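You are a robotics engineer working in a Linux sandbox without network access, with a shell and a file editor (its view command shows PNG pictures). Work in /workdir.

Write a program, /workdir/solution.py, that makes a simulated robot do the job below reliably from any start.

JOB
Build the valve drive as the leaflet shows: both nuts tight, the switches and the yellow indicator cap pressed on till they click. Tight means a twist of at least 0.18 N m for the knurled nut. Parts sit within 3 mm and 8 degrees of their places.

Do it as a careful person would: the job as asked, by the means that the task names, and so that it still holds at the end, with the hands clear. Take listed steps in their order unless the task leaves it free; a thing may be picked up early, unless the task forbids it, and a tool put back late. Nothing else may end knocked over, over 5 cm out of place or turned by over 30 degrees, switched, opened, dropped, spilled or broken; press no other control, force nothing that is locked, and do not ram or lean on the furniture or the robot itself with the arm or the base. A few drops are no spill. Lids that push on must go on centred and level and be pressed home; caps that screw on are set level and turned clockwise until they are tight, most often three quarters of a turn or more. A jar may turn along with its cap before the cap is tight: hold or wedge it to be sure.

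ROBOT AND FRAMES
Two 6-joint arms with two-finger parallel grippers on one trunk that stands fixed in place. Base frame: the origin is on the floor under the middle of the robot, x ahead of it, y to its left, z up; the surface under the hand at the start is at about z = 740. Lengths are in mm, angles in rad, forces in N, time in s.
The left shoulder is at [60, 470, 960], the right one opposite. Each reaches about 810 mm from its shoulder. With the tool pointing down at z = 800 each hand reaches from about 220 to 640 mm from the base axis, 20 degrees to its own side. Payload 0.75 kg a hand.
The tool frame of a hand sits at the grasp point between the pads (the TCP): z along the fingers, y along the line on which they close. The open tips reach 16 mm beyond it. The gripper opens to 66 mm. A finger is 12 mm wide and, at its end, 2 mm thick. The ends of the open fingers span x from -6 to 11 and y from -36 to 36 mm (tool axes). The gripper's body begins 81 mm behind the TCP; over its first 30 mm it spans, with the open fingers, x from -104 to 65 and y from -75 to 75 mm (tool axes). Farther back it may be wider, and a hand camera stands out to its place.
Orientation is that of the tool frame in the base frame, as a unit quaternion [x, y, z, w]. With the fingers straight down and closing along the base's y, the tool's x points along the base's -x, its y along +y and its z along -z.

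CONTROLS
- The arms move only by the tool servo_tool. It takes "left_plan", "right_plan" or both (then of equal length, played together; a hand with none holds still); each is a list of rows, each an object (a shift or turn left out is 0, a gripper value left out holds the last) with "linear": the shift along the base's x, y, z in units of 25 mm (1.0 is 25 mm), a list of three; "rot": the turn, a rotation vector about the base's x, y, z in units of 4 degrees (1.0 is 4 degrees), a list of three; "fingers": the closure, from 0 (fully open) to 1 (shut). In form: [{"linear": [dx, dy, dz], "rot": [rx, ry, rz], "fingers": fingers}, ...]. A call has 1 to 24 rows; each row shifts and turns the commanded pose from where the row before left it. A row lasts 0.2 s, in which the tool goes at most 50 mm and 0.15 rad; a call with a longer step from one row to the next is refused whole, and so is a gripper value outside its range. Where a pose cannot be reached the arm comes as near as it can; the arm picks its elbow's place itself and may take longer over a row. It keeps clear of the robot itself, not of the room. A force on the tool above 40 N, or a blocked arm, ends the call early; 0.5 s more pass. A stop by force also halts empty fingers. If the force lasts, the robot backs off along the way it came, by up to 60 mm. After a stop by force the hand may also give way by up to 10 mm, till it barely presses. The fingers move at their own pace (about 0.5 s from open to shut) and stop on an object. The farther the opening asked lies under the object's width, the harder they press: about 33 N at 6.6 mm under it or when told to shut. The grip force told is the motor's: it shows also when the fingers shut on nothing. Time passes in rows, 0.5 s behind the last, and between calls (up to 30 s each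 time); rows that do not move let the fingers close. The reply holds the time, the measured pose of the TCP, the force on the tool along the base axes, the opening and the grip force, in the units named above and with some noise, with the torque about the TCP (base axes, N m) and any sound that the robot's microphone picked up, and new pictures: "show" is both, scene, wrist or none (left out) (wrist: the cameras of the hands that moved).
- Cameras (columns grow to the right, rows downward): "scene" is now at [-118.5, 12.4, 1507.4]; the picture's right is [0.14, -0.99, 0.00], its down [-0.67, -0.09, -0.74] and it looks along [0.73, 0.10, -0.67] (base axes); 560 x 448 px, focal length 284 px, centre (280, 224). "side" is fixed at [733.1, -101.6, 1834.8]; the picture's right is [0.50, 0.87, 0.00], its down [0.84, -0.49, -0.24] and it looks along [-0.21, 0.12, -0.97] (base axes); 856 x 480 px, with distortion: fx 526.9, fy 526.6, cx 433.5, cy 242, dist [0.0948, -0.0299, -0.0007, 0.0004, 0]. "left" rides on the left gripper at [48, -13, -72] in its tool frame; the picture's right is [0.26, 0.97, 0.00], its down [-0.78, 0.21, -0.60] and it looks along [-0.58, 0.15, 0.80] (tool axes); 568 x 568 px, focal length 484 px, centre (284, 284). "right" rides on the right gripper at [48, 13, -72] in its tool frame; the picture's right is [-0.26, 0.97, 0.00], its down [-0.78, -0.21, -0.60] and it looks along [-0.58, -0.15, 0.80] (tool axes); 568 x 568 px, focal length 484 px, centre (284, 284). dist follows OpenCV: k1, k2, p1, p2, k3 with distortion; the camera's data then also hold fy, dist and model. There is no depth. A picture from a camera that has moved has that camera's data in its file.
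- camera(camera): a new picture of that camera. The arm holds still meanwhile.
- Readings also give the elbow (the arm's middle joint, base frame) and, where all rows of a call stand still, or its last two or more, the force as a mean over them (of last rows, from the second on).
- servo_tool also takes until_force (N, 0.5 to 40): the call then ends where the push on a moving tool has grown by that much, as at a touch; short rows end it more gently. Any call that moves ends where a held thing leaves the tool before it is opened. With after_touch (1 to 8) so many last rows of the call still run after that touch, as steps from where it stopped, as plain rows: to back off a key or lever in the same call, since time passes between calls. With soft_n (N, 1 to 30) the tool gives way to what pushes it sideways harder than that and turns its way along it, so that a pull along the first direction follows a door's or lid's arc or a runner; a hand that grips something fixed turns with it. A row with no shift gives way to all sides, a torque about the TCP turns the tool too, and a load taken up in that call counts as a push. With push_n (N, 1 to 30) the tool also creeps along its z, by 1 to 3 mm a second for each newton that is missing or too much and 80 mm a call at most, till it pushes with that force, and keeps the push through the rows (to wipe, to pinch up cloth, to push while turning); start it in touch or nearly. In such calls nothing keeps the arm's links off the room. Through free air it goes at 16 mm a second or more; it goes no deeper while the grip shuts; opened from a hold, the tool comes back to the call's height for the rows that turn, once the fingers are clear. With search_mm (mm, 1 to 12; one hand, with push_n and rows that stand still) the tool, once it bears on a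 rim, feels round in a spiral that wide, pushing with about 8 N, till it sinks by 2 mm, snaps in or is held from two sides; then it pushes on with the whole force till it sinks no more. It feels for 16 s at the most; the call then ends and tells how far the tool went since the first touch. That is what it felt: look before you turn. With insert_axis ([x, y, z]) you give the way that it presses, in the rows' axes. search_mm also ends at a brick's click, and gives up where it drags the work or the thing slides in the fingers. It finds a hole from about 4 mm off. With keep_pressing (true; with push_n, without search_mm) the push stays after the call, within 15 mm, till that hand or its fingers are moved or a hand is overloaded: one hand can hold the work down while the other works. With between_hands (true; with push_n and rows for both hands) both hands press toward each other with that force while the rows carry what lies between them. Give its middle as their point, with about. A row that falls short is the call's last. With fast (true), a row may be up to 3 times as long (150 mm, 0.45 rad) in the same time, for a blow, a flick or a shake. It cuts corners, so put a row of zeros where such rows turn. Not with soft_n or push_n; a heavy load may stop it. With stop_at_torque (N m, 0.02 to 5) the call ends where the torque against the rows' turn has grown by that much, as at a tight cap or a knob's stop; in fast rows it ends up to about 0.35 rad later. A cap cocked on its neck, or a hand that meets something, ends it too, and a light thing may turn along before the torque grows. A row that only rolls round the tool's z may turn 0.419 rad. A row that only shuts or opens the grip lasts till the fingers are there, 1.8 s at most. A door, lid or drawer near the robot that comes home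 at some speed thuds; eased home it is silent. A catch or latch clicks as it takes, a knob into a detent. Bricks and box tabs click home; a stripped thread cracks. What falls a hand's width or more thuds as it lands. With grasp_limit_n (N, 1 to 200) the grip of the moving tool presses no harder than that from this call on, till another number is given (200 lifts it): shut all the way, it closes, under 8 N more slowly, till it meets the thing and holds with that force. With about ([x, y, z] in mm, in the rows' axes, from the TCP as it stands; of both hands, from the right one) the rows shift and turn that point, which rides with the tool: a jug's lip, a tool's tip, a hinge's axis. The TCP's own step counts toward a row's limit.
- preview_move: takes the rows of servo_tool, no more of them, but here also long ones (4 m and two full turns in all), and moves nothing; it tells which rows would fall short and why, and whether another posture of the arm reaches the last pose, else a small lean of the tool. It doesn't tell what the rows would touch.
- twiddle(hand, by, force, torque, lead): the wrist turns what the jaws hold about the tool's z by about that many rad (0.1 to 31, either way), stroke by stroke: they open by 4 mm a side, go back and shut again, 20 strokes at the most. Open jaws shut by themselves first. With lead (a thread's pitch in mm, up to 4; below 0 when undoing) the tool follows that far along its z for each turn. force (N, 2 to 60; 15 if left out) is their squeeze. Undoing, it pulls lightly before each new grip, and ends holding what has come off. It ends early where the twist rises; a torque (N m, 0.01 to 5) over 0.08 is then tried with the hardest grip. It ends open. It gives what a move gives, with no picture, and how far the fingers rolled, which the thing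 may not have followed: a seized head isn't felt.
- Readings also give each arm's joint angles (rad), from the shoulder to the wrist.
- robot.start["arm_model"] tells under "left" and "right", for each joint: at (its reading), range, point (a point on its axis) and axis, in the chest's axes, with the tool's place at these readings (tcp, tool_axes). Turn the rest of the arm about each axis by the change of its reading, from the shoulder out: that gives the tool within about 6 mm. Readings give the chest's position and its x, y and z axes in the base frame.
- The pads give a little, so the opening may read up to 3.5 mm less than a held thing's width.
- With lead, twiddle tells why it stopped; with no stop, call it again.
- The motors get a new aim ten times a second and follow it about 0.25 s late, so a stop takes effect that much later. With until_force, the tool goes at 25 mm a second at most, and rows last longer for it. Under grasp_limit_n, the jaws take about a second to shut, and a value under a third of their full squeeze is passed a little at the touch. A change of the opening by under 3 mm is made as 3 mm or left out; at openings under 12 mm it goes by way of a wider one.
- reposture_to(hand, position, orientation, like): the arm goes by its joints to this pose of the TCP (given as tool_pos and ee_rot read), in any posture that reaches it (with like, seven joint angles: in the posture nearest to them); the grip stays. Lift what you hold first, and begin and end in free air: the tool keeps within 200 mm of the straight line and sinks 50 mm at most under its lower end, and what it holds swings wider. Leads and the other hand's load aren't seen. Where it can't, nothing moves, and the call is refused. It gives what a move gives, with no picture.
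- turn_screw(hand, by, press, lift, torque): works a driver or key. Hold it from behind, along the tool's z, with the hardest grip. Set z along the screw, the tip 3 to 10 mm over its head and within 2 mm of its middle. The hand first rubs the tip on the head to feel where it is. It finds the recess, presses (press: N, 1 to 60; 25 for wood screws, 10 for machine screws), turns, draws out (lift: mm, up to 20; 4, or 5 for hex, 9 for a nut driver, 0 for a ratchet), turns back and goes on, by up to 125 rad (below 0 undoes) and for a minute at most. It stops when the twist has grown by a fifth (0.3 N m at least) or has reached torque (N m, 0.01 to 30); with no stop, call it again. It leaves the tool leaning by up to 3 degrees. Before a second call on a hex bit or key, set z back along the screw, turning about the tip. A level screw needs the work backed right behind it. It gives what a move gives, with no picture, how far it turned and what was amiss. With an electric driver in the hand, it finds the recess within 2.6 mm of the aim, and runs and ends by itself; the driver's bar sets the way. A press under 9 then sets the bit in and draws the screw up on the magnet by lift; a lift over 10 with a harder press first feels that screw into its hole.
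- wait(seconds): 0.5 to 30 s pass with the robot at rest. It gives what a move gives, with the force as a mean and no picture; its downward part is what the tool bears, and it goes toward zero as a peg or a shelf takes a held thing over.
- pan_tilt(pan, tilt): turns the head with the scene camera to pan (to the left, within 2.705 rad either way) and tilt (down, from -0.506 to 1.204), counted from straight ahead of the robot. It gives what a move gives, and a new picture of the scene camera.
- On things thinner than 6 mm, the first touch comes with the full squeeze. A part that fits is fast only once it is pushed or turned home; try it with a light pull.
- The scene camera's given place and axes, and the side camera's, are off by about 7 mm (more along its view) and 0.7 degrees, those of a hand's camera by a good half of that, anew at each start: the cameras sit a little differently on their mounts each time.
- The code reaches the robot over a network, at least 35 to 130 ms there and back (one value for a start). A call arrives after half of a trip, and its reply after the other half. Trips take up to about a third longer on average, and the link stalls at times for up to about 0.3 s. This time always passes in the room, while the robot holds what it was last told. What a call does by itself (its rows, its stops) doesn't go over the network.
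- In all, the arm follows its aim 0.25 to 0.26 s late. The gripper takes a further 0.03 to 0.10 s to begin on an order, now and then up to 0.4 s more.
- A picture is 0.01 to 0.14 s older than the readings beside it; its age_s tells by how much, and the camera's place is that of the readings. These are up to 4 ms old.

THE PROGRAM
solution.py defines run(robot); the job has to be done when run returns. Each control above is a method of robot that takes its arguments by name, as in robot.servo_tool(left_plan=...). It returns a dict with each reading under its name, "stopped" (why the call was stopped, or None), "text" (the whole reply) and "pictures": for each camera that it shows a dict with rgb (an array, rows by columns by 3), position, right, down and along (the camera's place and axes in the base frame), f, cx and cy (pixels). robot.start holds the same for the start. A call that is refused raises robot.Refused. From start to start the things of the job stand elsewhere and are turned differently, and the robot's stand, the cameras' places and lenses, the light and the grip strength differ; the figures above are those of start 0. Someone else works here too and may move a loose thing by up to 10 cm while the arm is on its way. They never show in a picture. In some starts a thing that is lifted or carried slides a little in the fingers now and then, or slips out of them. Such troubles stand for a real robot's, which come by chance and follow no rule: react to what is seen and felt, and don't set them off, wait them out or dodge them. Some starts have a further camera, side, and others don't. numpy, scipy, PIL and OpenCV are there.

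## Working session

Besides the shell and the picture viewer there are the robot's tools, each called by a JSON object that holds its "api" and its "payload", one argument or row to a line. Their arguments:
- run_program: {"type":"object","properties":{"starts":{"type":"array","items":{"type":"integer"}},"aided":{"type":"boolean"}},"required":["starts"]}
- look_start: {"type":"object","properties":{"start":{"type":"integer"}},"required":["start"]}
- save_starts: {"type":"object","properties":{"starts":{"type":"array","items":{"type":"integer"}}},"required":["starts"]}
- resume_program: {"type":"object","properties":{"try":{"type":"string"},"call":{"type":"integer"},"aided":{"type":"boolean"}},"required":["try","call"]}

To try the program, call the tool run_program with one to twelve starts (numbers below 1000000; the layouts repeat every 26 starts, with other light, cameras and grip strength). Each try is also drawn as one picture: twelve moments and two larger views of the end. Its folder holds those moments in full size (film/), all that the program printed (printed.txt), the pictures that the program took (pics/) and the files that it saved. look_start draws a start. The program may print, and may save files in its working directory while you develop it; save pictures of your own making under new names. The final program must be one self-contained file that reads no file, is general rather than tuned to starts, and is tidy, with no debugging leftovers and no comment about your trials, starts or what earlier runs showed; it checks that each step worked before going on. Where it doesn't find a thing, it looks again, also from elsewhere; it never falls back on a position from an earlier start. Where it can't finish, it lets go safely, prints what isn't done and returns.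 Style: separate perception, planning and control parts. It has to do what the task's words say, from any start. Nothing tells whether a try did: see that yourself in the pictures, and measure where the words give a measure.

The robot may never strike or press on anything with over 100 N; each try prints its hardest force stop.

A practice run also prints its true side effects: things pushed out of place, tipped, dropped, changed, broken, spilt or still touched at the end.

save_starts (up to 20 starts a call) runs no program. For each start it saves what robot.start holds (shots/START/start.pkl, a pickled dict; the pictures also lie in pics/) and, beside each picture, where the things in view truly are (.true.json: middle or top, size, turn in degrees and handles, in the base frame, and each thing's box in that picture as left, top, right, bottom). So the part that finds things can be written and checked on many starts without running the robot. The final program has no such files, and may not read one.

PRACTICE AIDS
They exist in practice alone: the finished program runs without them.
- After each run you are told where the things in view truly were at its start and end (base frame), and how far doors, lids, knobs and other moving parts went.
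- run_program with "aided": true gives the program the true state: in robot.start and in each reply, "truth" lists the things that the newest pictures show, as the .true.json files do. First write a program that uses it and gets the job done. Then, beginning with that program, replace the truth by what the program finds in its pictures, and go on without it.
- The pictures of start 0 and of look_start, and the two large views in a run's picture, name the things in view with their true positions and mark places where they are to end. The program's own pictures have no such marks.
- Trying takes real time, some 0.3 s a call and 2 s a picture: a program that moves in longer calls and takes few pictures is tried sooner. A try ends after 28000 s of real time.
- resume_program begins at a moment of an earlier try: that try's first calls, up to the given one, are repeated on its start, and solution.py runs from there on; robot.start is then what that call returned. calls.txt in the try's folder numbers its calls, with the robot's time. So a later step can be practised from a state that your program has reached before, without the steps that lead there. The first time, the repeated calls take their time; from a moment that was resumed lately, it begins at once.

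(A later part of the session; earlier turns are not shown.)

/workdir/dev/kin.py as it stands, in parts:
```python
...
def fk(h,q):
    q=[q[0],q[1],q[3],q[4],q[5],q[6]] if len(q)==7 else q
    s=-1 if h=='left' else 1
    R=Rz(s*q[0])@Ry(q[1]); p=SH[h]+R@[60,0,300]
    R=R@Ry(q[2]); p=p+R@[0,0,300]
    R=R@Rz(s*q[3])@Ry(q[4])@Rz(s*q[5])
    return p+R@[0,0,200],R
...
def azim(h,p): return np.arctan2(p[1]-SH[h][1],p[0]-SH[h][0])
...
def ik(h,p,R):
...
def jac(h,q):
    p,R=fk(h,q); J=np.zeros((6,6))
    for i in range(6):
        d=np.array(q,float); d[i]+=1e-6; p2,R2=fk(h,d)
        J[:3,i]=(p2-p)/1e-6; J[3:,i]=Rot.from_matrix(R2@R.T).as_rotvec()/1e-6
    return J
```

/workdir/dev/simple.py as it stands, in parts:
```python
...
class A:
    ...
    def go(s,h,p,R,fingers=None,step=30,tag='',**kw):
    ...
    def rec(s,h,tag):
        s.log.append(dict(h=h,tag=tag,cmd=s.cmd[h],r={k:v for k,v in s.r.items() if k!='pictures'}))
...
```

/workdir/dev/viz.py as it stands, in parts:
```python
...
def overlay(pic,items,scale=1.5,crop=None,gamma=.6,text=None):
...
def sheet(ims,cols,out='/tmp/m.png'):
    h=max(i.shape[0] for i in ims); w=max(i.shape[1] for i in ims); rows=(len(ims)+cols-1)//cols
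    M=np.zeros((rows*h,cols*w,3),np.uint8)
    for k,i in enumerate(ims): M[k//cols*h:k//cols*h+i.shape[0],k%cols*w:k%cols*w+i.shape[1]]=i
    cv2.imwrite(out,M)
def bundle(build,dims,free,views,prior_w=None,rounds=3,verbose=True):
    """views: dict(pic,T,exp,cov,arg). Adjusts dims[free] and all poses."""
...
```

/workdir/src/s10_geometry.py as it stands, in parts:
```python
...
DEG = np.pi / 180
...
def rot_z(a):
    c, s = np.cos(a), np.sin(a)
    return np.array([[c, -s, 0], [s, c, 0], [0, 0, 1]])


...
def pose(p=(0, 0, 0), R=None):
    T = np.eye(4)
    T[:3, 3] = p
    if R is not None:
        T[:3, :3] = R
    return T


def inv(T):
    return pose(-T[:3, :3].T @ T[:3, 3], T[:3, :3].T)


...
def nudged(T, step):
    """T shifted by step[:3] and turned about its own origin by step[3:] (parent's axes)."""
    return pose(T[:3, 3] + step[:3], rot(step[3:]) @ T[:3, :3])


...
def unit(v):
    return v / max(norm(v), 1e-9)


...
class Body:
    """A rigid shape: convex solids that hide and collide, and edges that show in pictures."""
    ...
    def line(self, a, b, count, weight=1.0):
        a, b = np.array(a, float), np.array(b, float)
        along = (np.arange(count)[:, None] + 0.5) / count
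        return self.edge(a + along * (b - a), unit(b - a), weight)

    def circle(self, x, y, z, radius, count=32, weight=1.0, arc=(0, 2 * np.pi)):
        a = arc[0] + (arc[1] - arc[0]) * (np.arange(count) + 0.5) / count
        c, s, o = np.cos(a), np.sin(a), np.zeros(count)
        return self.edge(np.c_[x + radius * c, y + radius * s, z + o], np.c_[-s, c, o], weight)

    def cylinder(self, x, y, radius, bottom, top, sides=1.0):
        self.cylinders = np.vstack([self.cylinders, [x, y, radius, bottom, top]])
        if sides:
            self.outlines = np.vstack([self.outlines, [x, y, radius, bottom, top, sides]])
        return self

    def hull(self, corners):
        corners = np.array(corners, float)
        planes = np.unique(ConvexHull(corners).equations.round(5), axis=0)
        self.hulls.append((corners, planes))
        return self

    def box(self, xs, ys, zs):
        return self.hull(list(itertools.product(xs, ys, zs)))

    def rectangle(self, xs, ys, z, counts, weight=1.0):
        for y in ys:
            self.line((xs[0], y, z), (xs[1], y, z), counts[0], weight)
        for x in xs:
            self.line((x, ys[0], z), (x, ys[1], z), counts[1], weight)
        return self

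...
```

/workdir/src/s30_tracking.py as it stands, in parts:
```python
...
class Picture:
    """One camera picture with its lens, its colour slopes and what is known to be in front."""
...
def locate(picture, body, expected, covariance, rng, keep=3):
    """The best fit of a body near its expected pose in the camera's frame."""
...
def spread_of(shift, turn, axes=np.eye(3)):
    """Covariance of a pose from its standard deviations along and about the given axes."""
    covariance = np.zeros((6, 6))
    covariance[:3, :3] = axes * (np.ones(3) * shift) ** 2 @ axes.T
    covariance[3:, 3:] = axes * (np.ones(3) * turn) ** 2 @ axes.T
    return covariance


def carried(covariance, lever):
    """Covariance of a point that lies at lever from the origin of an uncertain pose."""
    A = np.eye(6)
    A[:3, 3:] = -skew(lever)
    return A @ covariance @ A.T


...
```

View /tmp/m.png

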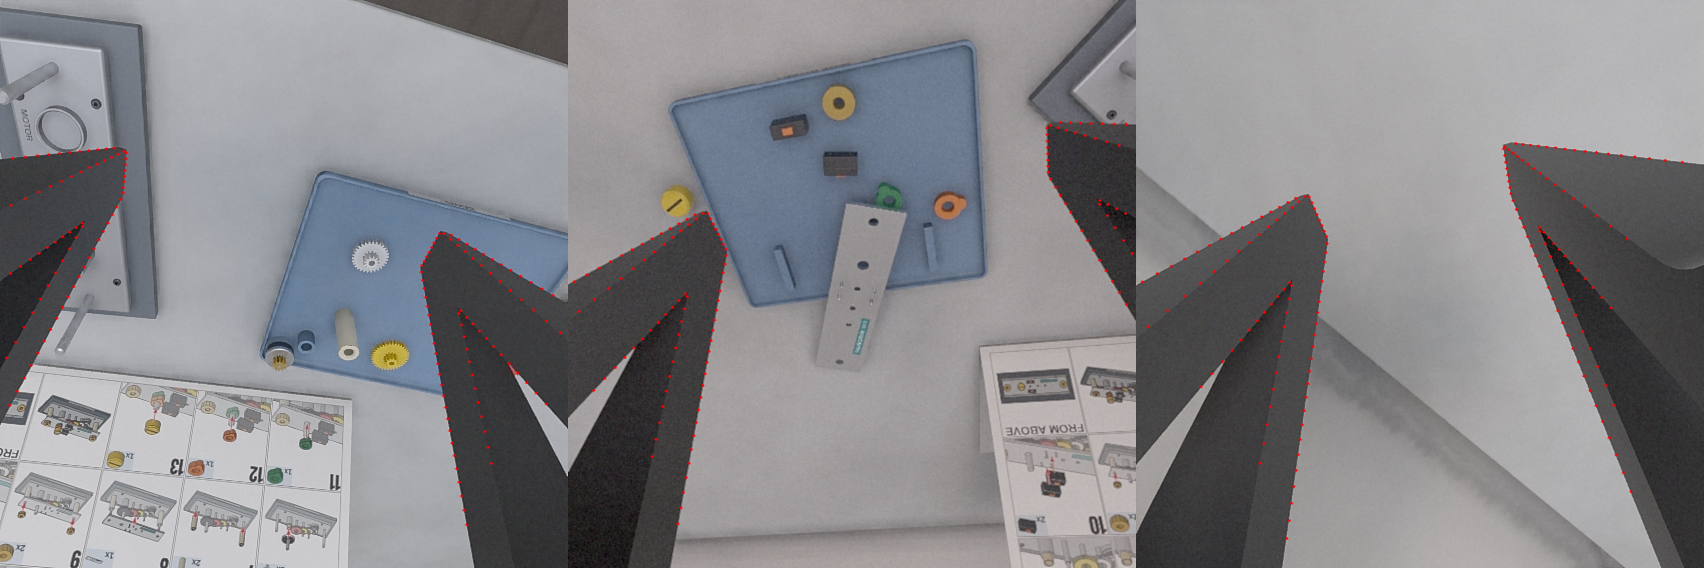

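```bash
cd /workdir; cat > src/s20_models.py <<'E'
from s10_geometry import *  # LINK

# =====================================================================================
# Shapes of the gripper, the casting and the parts
# =====================================================================================

HANDS = ("left", "right")
SIDE = {"left": -1, "right": 1}
FULL_OPENING = 66.0
TIP = np.array([4.2, 0.0, 16.0])         # middle of the fingertips in the tool frame


def nominal_mount(hand):
    along = unit(np.array([-0.5766, -0.1529 * SIDE[hand], 0.8026]))
    right = unit(np.cross(along, Z))
    return pose([48.3, 12.94 * SIDE[hand], -72.0], np.c_[right, np.cross(along, right), along])


def finger_point(side, opening, x, back, out=0.0):
    """A point of a finger, back mm behind its tip and out mm outside its inner face."""
    return (x, side * (opening / 2 + 0.088 * back + out), TIP[2] - back)


def fingers_body(opening):
    body = Body()
    for side in (-1, 1):
        def at(x, back, out=0.0):
            return finger_point(side, opening, x, back, out)
        body.line(at(9.2, 0), at(-0.8, 0), 8, 1.5)
        body.line(at(-0.8, 0), at(-17.8, 50), 24)
        body.line(at(9.2, 0), at(19.2, 50), 16, 0.5)
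        body.line(at(9.2, 0, 1.6), at(19.2, 50, 18.6), 24)
        body.line(at(3.1, 18), at(8.8, 46), 12, 0.5)
        body.line(at(3.1, 18), at(-6.6, 46), 12, 0.5)
    return body


def finger_solids(opening):
    body = Body()
    for side in (-1, 1):
        def section(xs, back, thick):
            return [finger_point(side, opening, x, back, out) for x in xs for out in (0, thick)]
        body.hull(section((-0.8, 9.2), 0, 1.6) + section((-26.3, 24.2), 75, 27))
        body.hull(section((10, 21.5), 59, 23) + section((10, 29), 64, 26)
                  + section((10, 33), 72, 28) + section((10, 33), 85, 28))
    return body
E
cat > tools/fit_cast.py <<'E'
import sys,pickle,time; sys.path.insert(0,'/workdir/dev')
from viz import *
from s20_models import *
d=dict(zs=14,bx=125,by=55,sx=76.2,sy=26.3,rs=3.3,hs=1.,zp=24,px=110.5,py=34,xm=-55.1,zr=29.3,ro=16,ri=14.3,x1=-33.7,x2=-9.5,x3=17.5,zt=78,rp=2.5,rq=3.8,z1=45,z2=52,z3=59,xb=47.7,zb=66,rb=6.5,rbi=4.5,zbo=52.6,rbo=9,xp=96,rpo=4,ztop=93,bev=1.,bevp=2.)
def build(d,arg=None):
    g=type('D',(),d); b=Body()
    b.box((-g.bx,g.bx),(-g.by,g.by),(0,g.zs)).rectangle((-g.bx,g.bx),(-g.by,g.by),g.zs,(50,24))
    b.box((-g.px,g.px),(-g.py,g.py),(g.zs,g.zp-g.bevp/2)).rectangle((-g.px,g.px),(-g.py,g.py),g.zp-g.bevp/2,(44,14))
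    for x in(-g.sx,g.sx):
        for y in(-g.sy,g.sy): b.circle(x,y,g.zp+g.hs/2,g.rs,16,1.5)
    b.cylinder(g.xm,0,g.ro,g.zp,g.zr,0).circle(g.xm,0,g.zr,g.ro,40).circle(g.xm,0,g.zr,g.ri,40).circle(g.xm,0,g.zp,g.ro,40,.5)
    for x,z in((g.x1,g.z1),(g.x2,g.z2),(g.x3,g.z3)):
        b.cylinder(x,0,g.rq,g.zp,z).cylinder(x,0,g.rp,z,g.zt).circle(x,0,z,g.rq,12).circle(x,0,g.zp,g.rq,12).circle(x,0,g.zt,g.rp,10,.5)
    b.cylinder(g.xb,0,g.rbo,g.zp,g.zbo).cylinder(g.xb,0,g.rb,g.zbo,g.zb).circle(g.xb,0,g.zb,g.rb,24).circle(g.xb,0,g.zb,g.rbi,24).circle(g.xb,0,g.zbo,g.rb,24).circle(g.xb,0,g.zbo,g.rbo,24,.5).circle(g.xb,0,g.zp,g.rbo,24)
    for x in(-g.xp,g.xp): b.cylinder(x,0,g.rpo,g.zp,g.ztop).circle(x,0,g.zp,g.rpo,12).circle(x,0,g.ztop,g.rpo,12,.5)
    return b
rng=np.random.default_rng(0); views=[]; t0=time.time()
for s in (0,3,20):
    S=pickle.load(open(f'runs/007_start{s}/shots.pkl','rb')); mt={}
    for x in S:
        h=x['h']
        if x['tag']=='finger' and h not in mt:
            exp=inv(nominal_mount(h)); mt[h]=inv(locate(Picture(x['pic']),fingers_body(65.9),exp,carried(spread_of(3.5,.35*DEG),exp[:3,3]),rng).pose)
        if x['tag']!='cast': continue
        t=[t for t in x['truth'] if 'casting' in t['name']]
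        if not t: continue
        t=t[0]; W=pose(t['centre'][:2]+[740],rot_z(t['yaw']*DEG))
        pic=Picture(x['pic']); pic.blockers=[(finger_solids(65.9),inv(mt[h]),1.)]
        tool=pic.reading@inv(nominal_mount(h)); exp=inv(tool@mt[h])@W
        cov=carried(spread_of(4,1.5*DEG),exp[:3,3]-inv(mt[h])[:3,3])
        f=locate(pic,build(d),exp,cov,rng); pic._ridges={}; pic.colour=None
        views.append(dict(pic=pic,T=f.pose,exp=exp,cov=cov,h=h,s=s,tool=tool,mt=mt[h],W=W,x=x,f0=f))
print(time.time()-t0,len(views),np.round(sorted(v['f0'].agreement for v in views),2)[::6])
good=[v for v in views if v['f0'].agreement>.42][::2]
bundle(build,d,[k for k in d if k not in('bev','bx','zp')],good,rounds=8)
for v in views: v['f']=locate(v['pic'],build(d),v['exp'],v['cov'],rng); v['pic']._ridges={}
print(np.round(sorted(v['f'].agreement for v in views),2)[::6])
pickle.dump([dict(h=v['h'],s=v['s'],tool=v['tool'],true=v['W']@inv(v['f'].pose)@inv(v['mt']),ag=v['f'].agreement,sup=v['f'].support,r=v['x']['r'],cmd=v['x']['cmd'],info=v['f'].information,mt=v['mt'],W=v['W'],T=v['f'].pose) for v in views],open('/tmp/castposes.pkl','wb'))
sheet([overlay(v['pic'],[(build(d),v['f'].pose)],1.5,(0,0,568,330)) for v in (views[20],views[26],views[40],views[70])],2)
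E
python3 tools/fit_cast.py
```

```text
25.1128671169281 96 [0.62 0.66 0.67 0.68 0.69 0.69 0.7  0.71 0.71 0.72 0.72 0.73 0.73 0.74
 0.76 0.77]
0 agree 0.712 step 0.66
1 agree 0.764 step 0.47
2 agree 0.802 step 0.26
3 agree 0.825 step 0.13
4 agree 0.836 step 0.24
5 agree 0.843 step 0.13
6 agree 0.845 step 0.09
7 agree 0.845 step 0.07
zs=13.22(0.05) by=54.84(0.02) sx=76.16(0.03) sy=26.06(0.02) rs=3.51(0.02) hs=1.30(0.09) px=111.48(0.05) py=33.80(0.02) xm=-55.18(0.03) zr=28.74(0.05) ro=15.57(0.02) ri=14.96(0.02) x1=-34.14(0.03) x2=-10.06(0.03) x3=17.01(0.03) zt=79.04(0.07) rp=2.49(0.01) rq=3.97(0.01) z1=44.84(0.09) z2=51.82(0.08) z3=58.81(0.08) xb=47.09(0.03) zb=65.24(0.05) rb=7.40(0.02) rbi=4.92(0.03) zbo=53.58(0.06) rbo=10.50(0.02) xp=96.27(0.04) rpo=3.79(0.02) ztop=94.02(0.08) bevp=3.09(0.09)
[0.77 0.8  0.81 0.82 0.83 0.84 0.84 0.85 0.85 0.85 0.85 0.86 0.86 0.87
 0.87 0.89]
```

View /tmp/m.png

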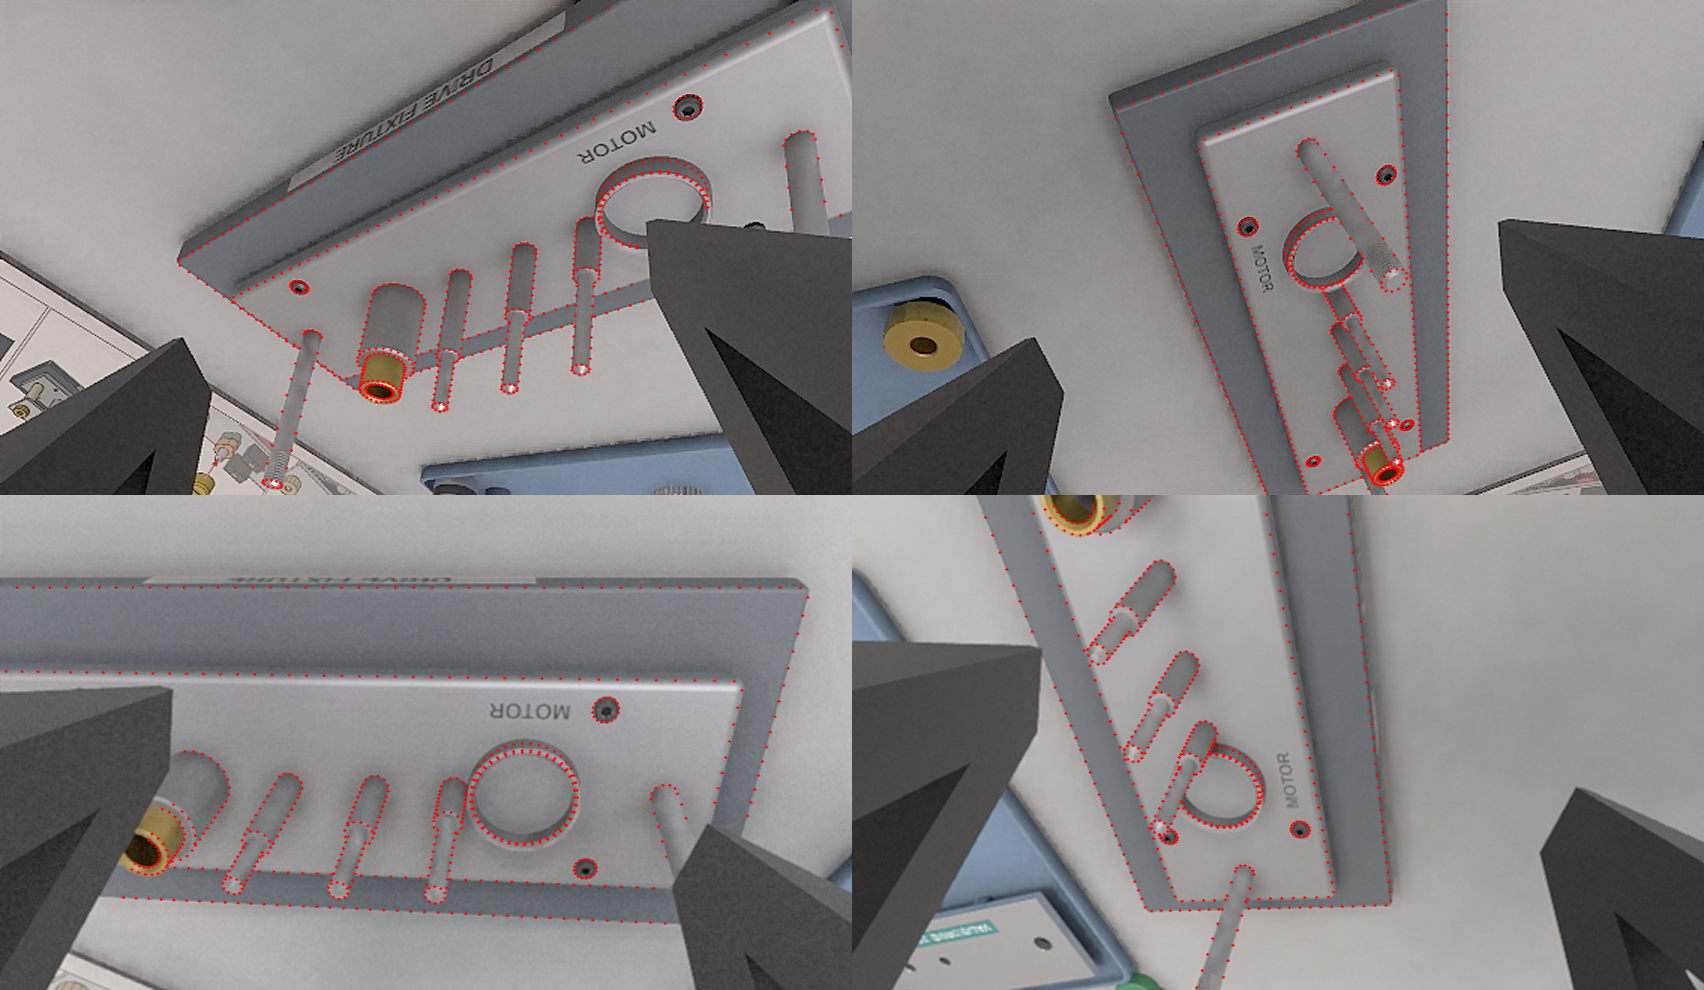

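```bash
cd /workdir; cat > tools/an_err.py <<'E'
import sys,pickle; sys.path.insert(0,'/workdir/dev')
from viz import *
import kin
np.set_printoptions(precision=1,suppress=True,linewidth=200)
V=pickle.load(open('/tmp/castposes.pkl','rb'))
for s in(0,3,20):
  for h in('left','right'):
    vs=[v for v in V if v['s']==s and v['h']==h]
    G=np.array([gap(v['true'],v['tool']) for v in vs]); G[:,3:]/=DEG
    Q=np.array([kin.ik(h,v['tool'][:3,3],v['tool'][:3,:3]) for v in vs])
    DQ=np.array([kin.ik(h,v['true'][:3,3],v['true'][:3,:3]) for v in vs])-Q
    print(s,h,'gap mean',G.mean(0),'std',G.std(0),'| dq mrad',DQ.mean(0)*1e3,DQ.std(0)*1e3)
    if s==0 and h=='left':
        for q,dq,g in zip(Q,DQ,G): print('   ',q/DEG,dq*1e3,g)
E
python3 tools/an_err.py
```

```text
0 left gap mean [-1.6 -2.9  2.3 -1.3 -0.5  0.3] std [0.7 0.9 0.8 0.2 0.3 0.3] | dq mrad [  3.7 -14.8  20.9   7.6 -29.1   5.4] [ 2.   8.1 16.4  5.9 11.9  6.9]
    [ 42.9  26.5  81.4   4.1  58.6 -31.4] [  2.2 -19.5  28.4  11.3 -34.9   1.9] [-2.3 -1.7  2.5 -1.4 -0.7  0.3]
    [ 60.5  25.3  88.9 -16.6  45.4  84.9] [  5.3  -3.6   1.7   3.  -10.8  12. ] [-2.3 -3.4  1.9 -1.   0.   0.2]
    [60.4 17.7 96.9 -8.4 48.3 45.9] [  7.2  -4.3  -0.9   0.3 -11.7  16.9] [-1.9 -4.3  3.1 -1.1 -0.2  0.4]
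    [47.  40.1 49.9 -0.5 86.4 10.4] [  1.6 -24.5  39.5  11.1 -38.1  -0.2] [-2.4 -2.   1.6 -1.4 -0.4 -0.1]
    [55.9 23.8 82.7  3.9 61.5 51.9] [  5.9  -6.3   5.7   4.3 -21.8   5.6] [-1.4 -4.3  2.3 -1.2 -0.5  0.1]
    [ 45.1  39.7  48.6   1.5  91.4 -40.3] [ -0.6 -29.1  47.8  18.6 -45.6  -1.9] [-2.6 -2.3  1.5 -1.8 -0.3 -0. ]
    [ 49.2  17.1 109.2  -3.1  26.5  -9.7] [  7.5  -8.    3.1  -8.6 -11.7  24.5] [-1.1 -3.2  3.9 -0.9 -0.4  0.5]
    [49.3 48.4 37.5  0.7 94.4 20.6] [  2.5 -31.9  58.    9.6 -52.   -2.7] [-2.2 -2.6  0.6 -1.5 -0.5 -0.3]
    [51.4 41.4 58.   1.  74.2 50.5] [  3.8 -10.7  15.3   7.7 -24.6   4. ] [-1.7 -3.6  1.7 -1.2 -0.4  0.1]
    [50.9 41.4 61.2 -1.5 67.6 49.2] [  4.2 -10.3  15.    6.7 -23.3   6.5] [-1.9 -3.4  1.7 -1.1 -0.3  0.2]
    [42.5 36.6 70.8  8.3 61.4  2. ] [  2.  -16.   25.    6.8 -36.5   5.6] [-0.3 -2.2  2.3 -1.3 -0.9  0.6]
    [46.8 25.2 81.6  3.9 59.5 19.2] [  3.9 -12.9  15.4   7.8 -28.1   5.3] [-1.2 -3.3  3.  -1.4 -0.6  0.3]
    [ 36.7  29.   82.9  14.5  50.6 -16.2] [  2.9 -18.1  27.    8.2 -38.3   3.3] [-0.7 -1.4  3.  -1.2 -1.1  0.7]
    [ 41.3  16.6 101.2  19.3  48.  -41. ] [  4.2 -14.   18.5  14.6 -35.8  -0.3] [-0.3 -2.8  2.8 -1.4 -1.   0.7]
    [47.3 38.  59.3  1.1 76.2 18.6] [  2.4 -17.7  27.7  10.1 -33.4   1.7] [-1.9 -2.7  1.7 -1.4 -0.5  0.1]
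    [53.6 29.3 75.9 -3.  66.2 21.4] [  4.2 -10.    7.5   9.3 -18.4   4.9] [-2.  -4.   3.3 -1.3 -0.3  0.1]
0 right gap mean [-0.8  1.7 -1.  -0.5 -1.1  0.8] std [0.7 0.9 0.6 0.2 0.2 0.2] | dq mrad [  9.6   0.7   4.6 -27.9  -9.6   9.1] [1.  3.3 5.8 6.  5.  6.2]
3 left gap mean [ 0.8  0.5  1.1 -0.7  0.9  3.3] std [0.7 0.5 0.4 0.4 0.3 0.1] | dq mrad [-4.8  1.2 -5.8  8.9  7.4 52.3] [1.4 1.9 3.7 2.9 3.  3.3]
3 right gap mean [ 1.9 -6.6  1.   1.1  2.9 -1.8] std [2.  2.  2.1 0.6 0.3 0.9] | dq mrad [-24.3  -5.1   0.6  63.3  22.1 -16.3] [0.8 2.9 6.2 3.4 4.5 3.2]
20 left gap mean [ 0.4  1.   0.8 -0.1  0.5  1.9] std [0.2 0.3 0.7 0.3 0.3 0.1] | dq mrad [-2.3 -0.2 -2.8  1.5  6.7 31. ] [0.7 1.7 4.3 2.1 5.2 1.9]
20 right gap mean [-0.3 -1.1 -0.1  2.   1.5 -5.2] std [0.7 1.  1.1 0.6 0.4 0.3] | dq mrad [ -4.9  -6.6  12.8  17.7 -12.3  85.8] [ 2.6  5.5  9.7  7.5 10.6  8.8]
```

```bash
cd /workdir; cat > tools/an_err2.py <<'E'
import sys,pickle; sys.path.insert(0,'/workdir/dev')
from viz import *
import kin
np.set_printoptions(precision=2,suppress=True,linewidth=200)
V=pickle.load(open('/tmp/castposes.pkl','rb'))
def grav(h,q):
    J=kin.jac(h,q)
    # torque proxies: point masses at tool-100mm, wrist, elbow
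    p,R=kin.fk(h,q); Jc=J[:3]+np.cross(J[3:].T,-110*R[:,2]-10*R[:,0]).T; Jw=J[:3]+np.cross(J[3:].T,-260*R[:,2]*0-200*R[:,2]).T
    return -(Jc[2]*.6+Jw[2]*.7)/500
for s in(0,3,20):
    vs=[v for v in V if v['s']==s]
    for v in vs:
        v['q']=kin.ik(v['h'],v['tool'][:3,3],v['tool'][:3,:3]); v['g']=grav(v['h'],v['q']); v['e']=kin.ik(v['h'],*v['cmd'])-v['q']
    for mode in ('off','off+mount','off+grav','off+grav+mount','all'):
        def res(x,raw=False):
            W=nudged(vs[0]['W'],np.r_[x[0],x[1],0,0,0,x[2]*DEG]); o=[]
            for v in vs:
                y=x[3:][:24] if v['h']=='left' else x[3:][24:]
                dq=y[:6].copy()
                if 'grav' in mode or mode=='all': dq+=y[6:12]*v['g']
                if mode=='all': dq+=y[12:18]*np.tanh(v['e']/.005)
                p,R=kin.fk(v['h'],v['q']+dq/1e3); mt=v['mt']
                if 'mount' in mode or mode=='all': mt=nudged(mt,y[18:24]*[.05,.05,.05,1e-3,1e-3,1e-3])
                g=gap(W@inv(v['T'])@inv(v['mt']),pose(p,R)@mt@inv(v['mt'])); g[3:]/=DEG; o.append(g)
            o=np.array(o)
            return o if raw else np.r_[(o*[1,1,1,4,4,4]).ravel(),x[3:]/100]
        x=least_squares(res,np.zeros(51)).x
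        print(s,mode,res(x,1).std(0))
        if mode in('off+grav','all'): print('    ',x[:3],x[3:27].round(0),'\n     ',x[27:].round(0))
E
python3 tools/an_err2.py
```

```text
0 off [0.44 0.54 0.46 0.21 0.13 0.12]
0 off+mount [0.37 0.41 0.43 0.09 0.1  0.1 ]
0 off+grav [0.42 0.47 0.42 0.18 0.13 0.12]
     [ 5.68 -1.72 -0.57] [ -6.   1.  -8.  13. -16. -16.  -0.   3.  -6. -40.  44.   4.   0.  -0.   0.  -0.   0.  -0.  -0.   0.  -0.   0.   0.  -0.] 
      [  1.  10.   8. -26.  -0.   8.   0.  -1. -25. -75. -72. -25.   0.   0.   0.   0.   0.   0.   0.   0.   0.   0.   0.   0.]
0 off+grav+mount [0.37 0.39 0.41 0.09 0.1  0.11]
0 all [0.32 0.33 0.37 0.09 0.09 0.09]
     [ 4.68 -2.01 -0.5 ] [ -5.  -1.  -3.  16. -13.  -7.  -0.   3. -11.  24.  33.   3.  -1.   0.  -1.  -0.  -1.  -0.   2.  -2.  10.  -4.  -4.   9.] 
      [  2.   3.   6. -23.  -2.   7.   0.   1. -13.  36. -28.  -2.  -2.  -0.  -1.  -1.  -1.   1. -14.   5.  13.   3.  -5.  -2.]
3 off [0.36 0.41 0.41 0.08 0.08 0.07]
3 off+mount [0.35 0.31 0.39 0.08 0.08 0.07]
3 off+grav [0.31 0.27 0.42 0.07 0.07 0.07]
     [-0.4  -0.38  0.27] [ -2.   2. -12.   7.   8.  61.   0.  -1.   8. -10.  -2.  -4.   0.  -0.  -0.  -0.   0.  -0.  -0.   0.   0.   0.   0.  -0.] 
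      [-26.   6. -37.  64.  22. -22.  -0. -10.  52.  46. -23. -19.   0.   0.   0.   0.   0.   0.   0.   0.   0.   0.   0.   0.]
3 off+grav+mount [0.29 0.21 0.41 0.07 0.07 0.07]
3 all [0.26 0.21 0.39 0.07 0.07 0.06]
     [ 0.39 -0.32  0.16] [ -2.   3.  -5.   6.   9.  34.  -0.  -0.  -6.   6.  -9.  -3.   1.   0.  -0.  -1.  -0.   0. -10.  -6.   7.   0.   1. -26.] 
      [-26.   7. -32.  51.  23.  -9.   0.  -9.  43.  43. -18. -16.  -0.   0.   0. -12.   1.  -1.  -2.   0.   2.  -1.   0. -10.]
20 off [0.3  0.41 0.54 0.13 0.1  0.07]
20 off+mount [0.24 0.3  0.5  0.1  0.08 0.04]
20 off+grav [0.27 0.4  0.53 0.12 0.1  0.07]
     [1.81 1.23 0.61] [ -4.  -6.   8.  -1.   6.  41.   0.   5. -16.   0.  13.   0.   0.   0.  -0.   0.   0.   0.  -0.   0.   0.   0.   0.   0.] 
      [-11.   1.   3.  26.  -8.  65.  -0.  -1.  -3. -15. -39.  -2.   0.   0.   0.   0.   0.   0.   0.   0.   0.   0.   0.   0.]
20 off+grav+mount [0.21 0.29 0.5  0.09 0.08 0.04]
20 all [0.2  0.28 0.43 0.09 0.07 0.04]
     [1.3  1.11 0.58] [ -4.  -4.  13.   1.   7.  26.   0.   3. -21.  18. -18.  -1.   1.   0.  -0.  -0.  -1.  -0.  -2. -15.  -7.  -2.  -1. -14.] 
      [-10.  -2.   7.  27.  -9.  41.   0.  -1.  -4.  -2. -56.   4.   0.   0.  -0.  -2.  -1.  -1.  -7.  18.   7.   5.  -0.  24.]
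```

```bash
cd /workdir
cat > tools/an_ctl.py <<'E'
import sys,pickle; sys.path.insert(0,'/workdir/dev')
from viz import *
import kin
np.set_printoptions(precision=1,suppress=True,linewidth=200)
rows=[]
for s in(0,3,20):
    S=pickle.load(open(f'runs/007_start{s}/shots.pkl','rb'))
    for h in('left','right'):
        X_=[x for x in S if x['h']==h and x['tag']=='cast']; E=[];D=[];Q=[]
        for a,b in zip(X_,X_[1:]):
            Ta,Tb=pose(*a['cmd']),pose(*b['cmd']); Tm=nudged(Tb,gap(Ta,Tb)*.3)
            qc=kin.ik(h,*b['cmd']); q=np.array(b['r'][h+'_joint angles'])[[0,1,3,4,5,6]]
            E.append((qc-q)*1e3); D.append((qc-kin.ik(h,Tm[:3,3],Tm[:3,:3]))*1e3); Q.append(q)
            p,R=kin.fk(h,q); rows.append(np.r_[R.T@(b['r'][h+'_tool_pos']-p),(b['r'][h+'_tool_pos']-p)[2],(kin.ik(h,np.array(b['r'][h+'_tool_pos']),Rotation.from_quat(b['r'][h+'_ee_rot']).as_matrix())-q)*1e3])
        E,D=np.array(E),np.array(D); o=''
        for j in range(6):
            up,dn=E[D[:,j]>25,j],E[D[:,j]<-25,j]
            f=lambda a:'%3.0f±%.0f'%(a.mean(),a.std()) if len(a) else '  -  '
            o+=' | %s %s'%(f(up),f(dn))
        print(s,h[0],o)
rows=np.array(rows); np.set_printoptions(precision=2); print(rows.mean(0),rows.std(0))
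E
python3 tools/an_ctl.py 2>&1 | grep -v Warn
```

```text
0 l  |   3±5   3±2 |   3±8 -23±5 |   4±8 -12±19 |  -8±5 -19±21 |   5±15  -4±10 |  15±22   5±6
0 r  |   3±3   7±2 |   5±7 -22±6 |  -1±7 -14±10 | -15±17 -15±20 |   2±14  -1±9 |  11±18  16±13
3 l  |   2±4   1±5 |   7±5 -16±3 |  -2±8 -21±10 |  -8±7 -20±18 |   5±12  -3±11 |  12±19   5±7
3 r  |   6±5   7±1 |   5±8 -25±10 |   9±15 -11±16 | -23±17 -46±32 | -13±15 -20±21 |  34±28  28±21
20 l  |   3±2   4±1 |   5±12 -21±2 |  -0±6 -16±20 |  -9±7 -23±19 |   0±20  -9±12 |  11±7  14±18
20 r  |   8±6   1±5 |  -7±13 -19±4 |   9±13  -1±24 |  -3±20 -27±20 |  -1±17  -7±21 |  13±26   8±18
[ 0.15  0.04 -0.58  0.5   0.05 -2.22  2.21 -0.22 -0.58  0.97] [0.28 0.38 0.35 0.39 0.73 0.84 1.46 1.64 1.53 1.7 ]
```

```bash
cd /workdir; cat > solution.py <<'E'
import sys,time
sys.path.insert(0,'/workdir/dev')
from simple import *
def run(robot):
    a=A(robot); d=np.radians; rng=np.random.default_rng(1); t0=time.time()
    for h,s in(('left',1),('right',-1)):
        for p0,l in (([400,s*330,880],0),([470,s*80,900],15),([600,s*60,900],45)):
            R0=tool(azim(h,p0),d(l)); q0=ik(h,p0,R0)
            a.r=robot.reposture_to(hand=h,position=p0,orientation=list(Rot.from_matrix(R0).as_quat()),like=list(np.insert(q0,2,0)))
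            a.cmd[h]=(np.array(p0,float),R0); a.rec(h,'arrive')
            q=q0.copy()
            for k in range(36):
                q=q+rng.normal(size=6)*rng.choice([.004,.012,.035],6)-(q-q0)*.2
                a.go(h,*fk(h,q),tag='step')
        p0=[300,s*420,1000]; a.go(h,p0,tool(0,0),tag='big')
    print(a.r['text'].split('\n')[0],time.time()-t0,[e['r']['stopped'] for e in a.log if e['r']['stopped']])
    pickle.dump(a.log,open('log.pkl','wb'))
E
```

```text
(no output)
```

{"api": "run_program", "payload": {
  "starts": [1,2]
}}

```text
start 1: the program ran to its end; ended at 201 s after 224 calls; force stops 0; side effects: none; picture: runs/008_start1/film.png
truly, at the start (base frame, mm): valve drive casting middle [474.0, 53.0, 788.0], turned 180.0 degrees; drive motor middle [399.0, 437.0, 754.0], turned -135.0 degrees; small gear middle [431.0, 228.0, 752.0], turned 175.0 degrees; medium gear middle [576.0, 314.0, 752.0], turned -19.0 degrees; large gear middle [498.0, 300.0, 752.0], turned 35.0 degrees; output wheel middle [554.0, 205.0, 779.0], turned -2.0 degrees; top plate middle [577.0, -250.0, 761.0], turned -90.0 degrees; spacer sleeve middle [523.0, 465.0, 766.0], turned -158.0 degrees; switch cam middle [555.0, -402.0, 744.0], turned -101.0 degrees; spacer sleeve middle [492.0, 409.0, 771.0], turned 42.0 degrees; switch cam middle [395.0, -145.0, 744.0], turned 6.0 degrees; knurled nut middle [445.0, -160.0, 752.0], turned -90.0 degrees; limit switch middle [633.0, -315.0, 746.0], turned -91.0 degrees; knurled nut middle [457.0, -351.0, 752.0], turned 155.0 degrees; limit switch middle [430.0, -260.0, 751.0], turned 73.0 degrees; indicator cap middle [518.0, -229.0, 752.0], turned -16.0 degrees
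truly, at the end (base frame, mm): valve drive casting middle [474.0, 53.0, 788.0], turned 180.0 degrees; drive motor middle [399.0, 437.0, 754.0], turned -135.0 degrees; small gear middle [431.0, 228.0, 752.0], turned 175.0 degrees; medium gear middle [576.0, 314.0, 752.0], turned -19.0 degrees; large gear middle [498.0, 300.0, 752.0], turned 35.0 degrees; output wheel middle [554.0, 205.0, 779.0], turned -2.0 degrees; top plate middle [577.0, -250.0, 761.0], turned -90.0 degrees; spacer sleeve middle [523.0, 465.0, 766.0], turned -158.0 degrees; switch cam middle [555.0, -402.0, 744.0], turned -101.0 degrees; spacer sleeve middle [492.0, 409.0, 771.0], turned 42.0 degrees; switch cam middle [395.0, -145.0, 744.0], turned 6.0 degrees; knurled nut middle [445.0, -160.0, 752.0], turned -90.0 degrees; limit switch middle [633.0, -315.0, 746.0], turned -91.0 degrees; knurled nut middle [457.0, -351.0, 752.0], turned 155.0 degrees; limit switch middle [430.0, -260.0, 751.0], turned 73.0 degrees; indicator cap middle [518.0, -229.0, 752.0], turned -16.0 degrees
time_s: 200.8 528.0615918636322 []

start 2: the program ran to its end; ended at 187 s after 224 calls; force stops 0; side effects: none; picture: runs/008_start2/film.png
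truly, at the start (base frame, mm): valve drive casting middle [416.0, 132.0, 788.0], turned 42.0 degrees; drive motor middle [431.0, 496.0, 759.0], turned -103.0 degrees; small gear middle [382.0, 415.0, 752.0], turned -26.0 degrees; medium gear middle [353.0, 349.0, 752.0], turned 23.0 degrees; large gear middle [433.0, 554.0, 747.0], turned -72.0 degrees; output wheel middle [305.0, 552.0, 774.0], turned 162.0 degrees; top plate middle [524.0, -161.0, 757.0], turned 158.0 degrees; spacer sleeve middle [438.0, 302.0, 771.0], turned 4.0 degrees; switch cam middle [421.0, -110.0, 749.0], turned -76.0 degrees; spacer sleeve middle [426.0, 379.0, 771.0], turned 27.0 degrees; switch cam middle [437.0, -59.0, 749.0], turned -174.0 degrees; knurled nut middle [473.0, -303.0, 747.0], turned -129.0 degrees; limit switch middle [345.0, -177.0, 754.0], turned -90.0 degrees; knurled nut middle [333.0, -134.0, 752.0], turned -163.0 degrees; limit switch middle [384.0, -144.0, 751.0], turned 80.0 degrees; indicator cap middle [392.0, -296.0, 747.0], turned 116.0 degrees
truly, at the end (base frame, mm): valve drive casting middle [416.0, 132.0, 788.0], turned 42.0 degrees; drive motor middle [431.0, 496.0, 759.0], turned -103.0 degrees; small gear middle [382.0, 415.0, 752.0], turned -26.0 degrees; medium gear middle [353.0, 349.0, 752.0], turned 23.0 degrees; large gear middle [433.0, 554.0, 747.0], turned -72.0 degrees; output wheel middle [305.0, 552.0, 774.0], turned 162.0 degrees; top plate middle [524.0, -161.0, 757.0], turned 158.0 degrees; spacer sleeve middle [438.0, 302.0, 771.0], turned 4.0 degrees; switch cam middle [421.0, -110.0, 749.0], turned -76.0 degrees; spacer sleeve middle [426.0, 379.0, 771.0], turned 27.0 degrees; switch cam middle [437.0, -59.0, 749.0], turned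 -174.0 degrees; knurled nut middle [473.0, -303.0, 747.0], turned -129.0 degrees; limit switch middle [345.0, -177.0, 754.0], turned -90.0 degrees; knurled nut middle [333.0, -134.0, 752.0], turned -163.0 degrees; limit switch middle [384.0, -144.0, 751.0], turned 80.0 degrees; indicator cap middle [392.0, -296.0, 747.0], turned 116.0 degrees
time_s: 187.0 496.28329586982727 []
```

```bash
cd /workdir; cat > tools/an_ctl2.py <<'E'
import sys,pickle,glob; sys.path.insert(0,'/workdir/dev')
from viz import *
import kin
ims=[]
for f in sorted(glob.glob('runs/008*/log.pkl'))[:2]:
    L=pickle.load(open(f,'rb'))
    for h in('left','right'):
        l=[e for e in L if e['h']==h]
        C=np.array([kin.ik(h,*e['cmd']) for e in l]); 
        Q=np.array([kin.ik(h,np.array(e['r'][h+'_tool_pos'])+.5*e['cmd'][1][:,2],Rotation.from_quat(e['r'][h+'_ee_rot']).as_matrix()) for e in l])
        for j in range(6):
            im=np.full((230,270,3),255,np.uint8); cv2.line(im,(135,0),(135,230),(200,200,200)); 
            for y in range(-30,31,10): cv2.line(im,(0,115-3*y),(270,115-3*y),(220,220,220) if y else (120,120,120))
            for k in range(1,len(l)):
                if l[k]['tag']=='step': cv2.circle(im,(int(135+np.clip((Q[k,j]-Q[k-1,j])*3e3,-130,130)),int(115-3e3*(C[k,j]-Q[k,j]))),2,[(255,0,0),(0,160,0),(0,0,255)][min(k//37,2)],-1)
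            cv2.rectangle(im,(0,0),(269,229),0); ims.append(im)
sheet(ims,6)
E
python3 tools/an_ctl2.py
```

```text
(no output)
```

View /tmp/m.png

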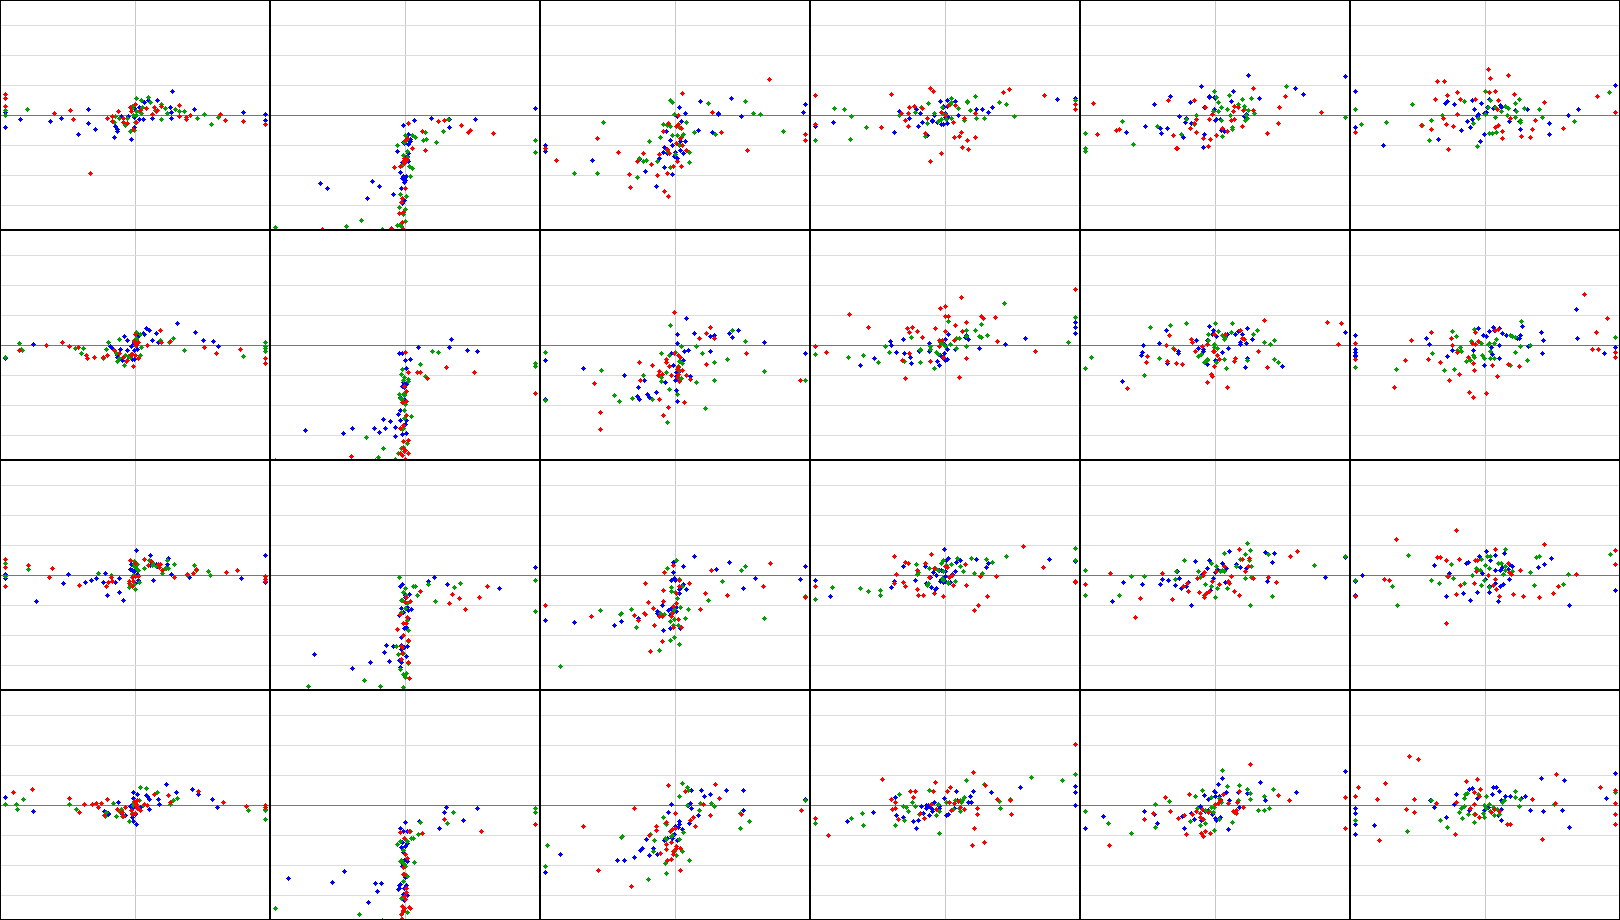

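```bash
cd /workdir; cat > solution.py <<'E'
import time,os
def run(robot):
    o=[]
    def T(n,f):
        t=time.time(); f(); o.append('%s %.1f'%(n,time.time()-t))
    T('wait10',lambda:robot.wait(seconds=10))
    T('4pics',lambda:[robot.camera(camera='left') for _ in range(4)])
    T('24rows',lambda:robot.servo_tool(left_plan=[{'linear':[0,.2,0]}]*24))
    T('24rows both',lambda:robot.servo_tool(left_plan=[{'linear':[0,-.2,0]}]*24,right_plan=[{'linear':[0,-.2,0]}]*24))
    T('6x1row',lambda:[robot.servo_tool(left_plan=[{'linear':[0,.2,0]}]) for _ in range(6)])
    def cpu():
        t=time.process_time()
        while time.process_time()-t<3: pass
    T('cpu3',cpu)
    T('after',lambda:robot.servo_tool(left_plan=[{'linear':[0,.2,0]}]))
    print(o,time.strftime('%H:%M:%S'),os.getloadavg())
E
```

```text
(no output)
```

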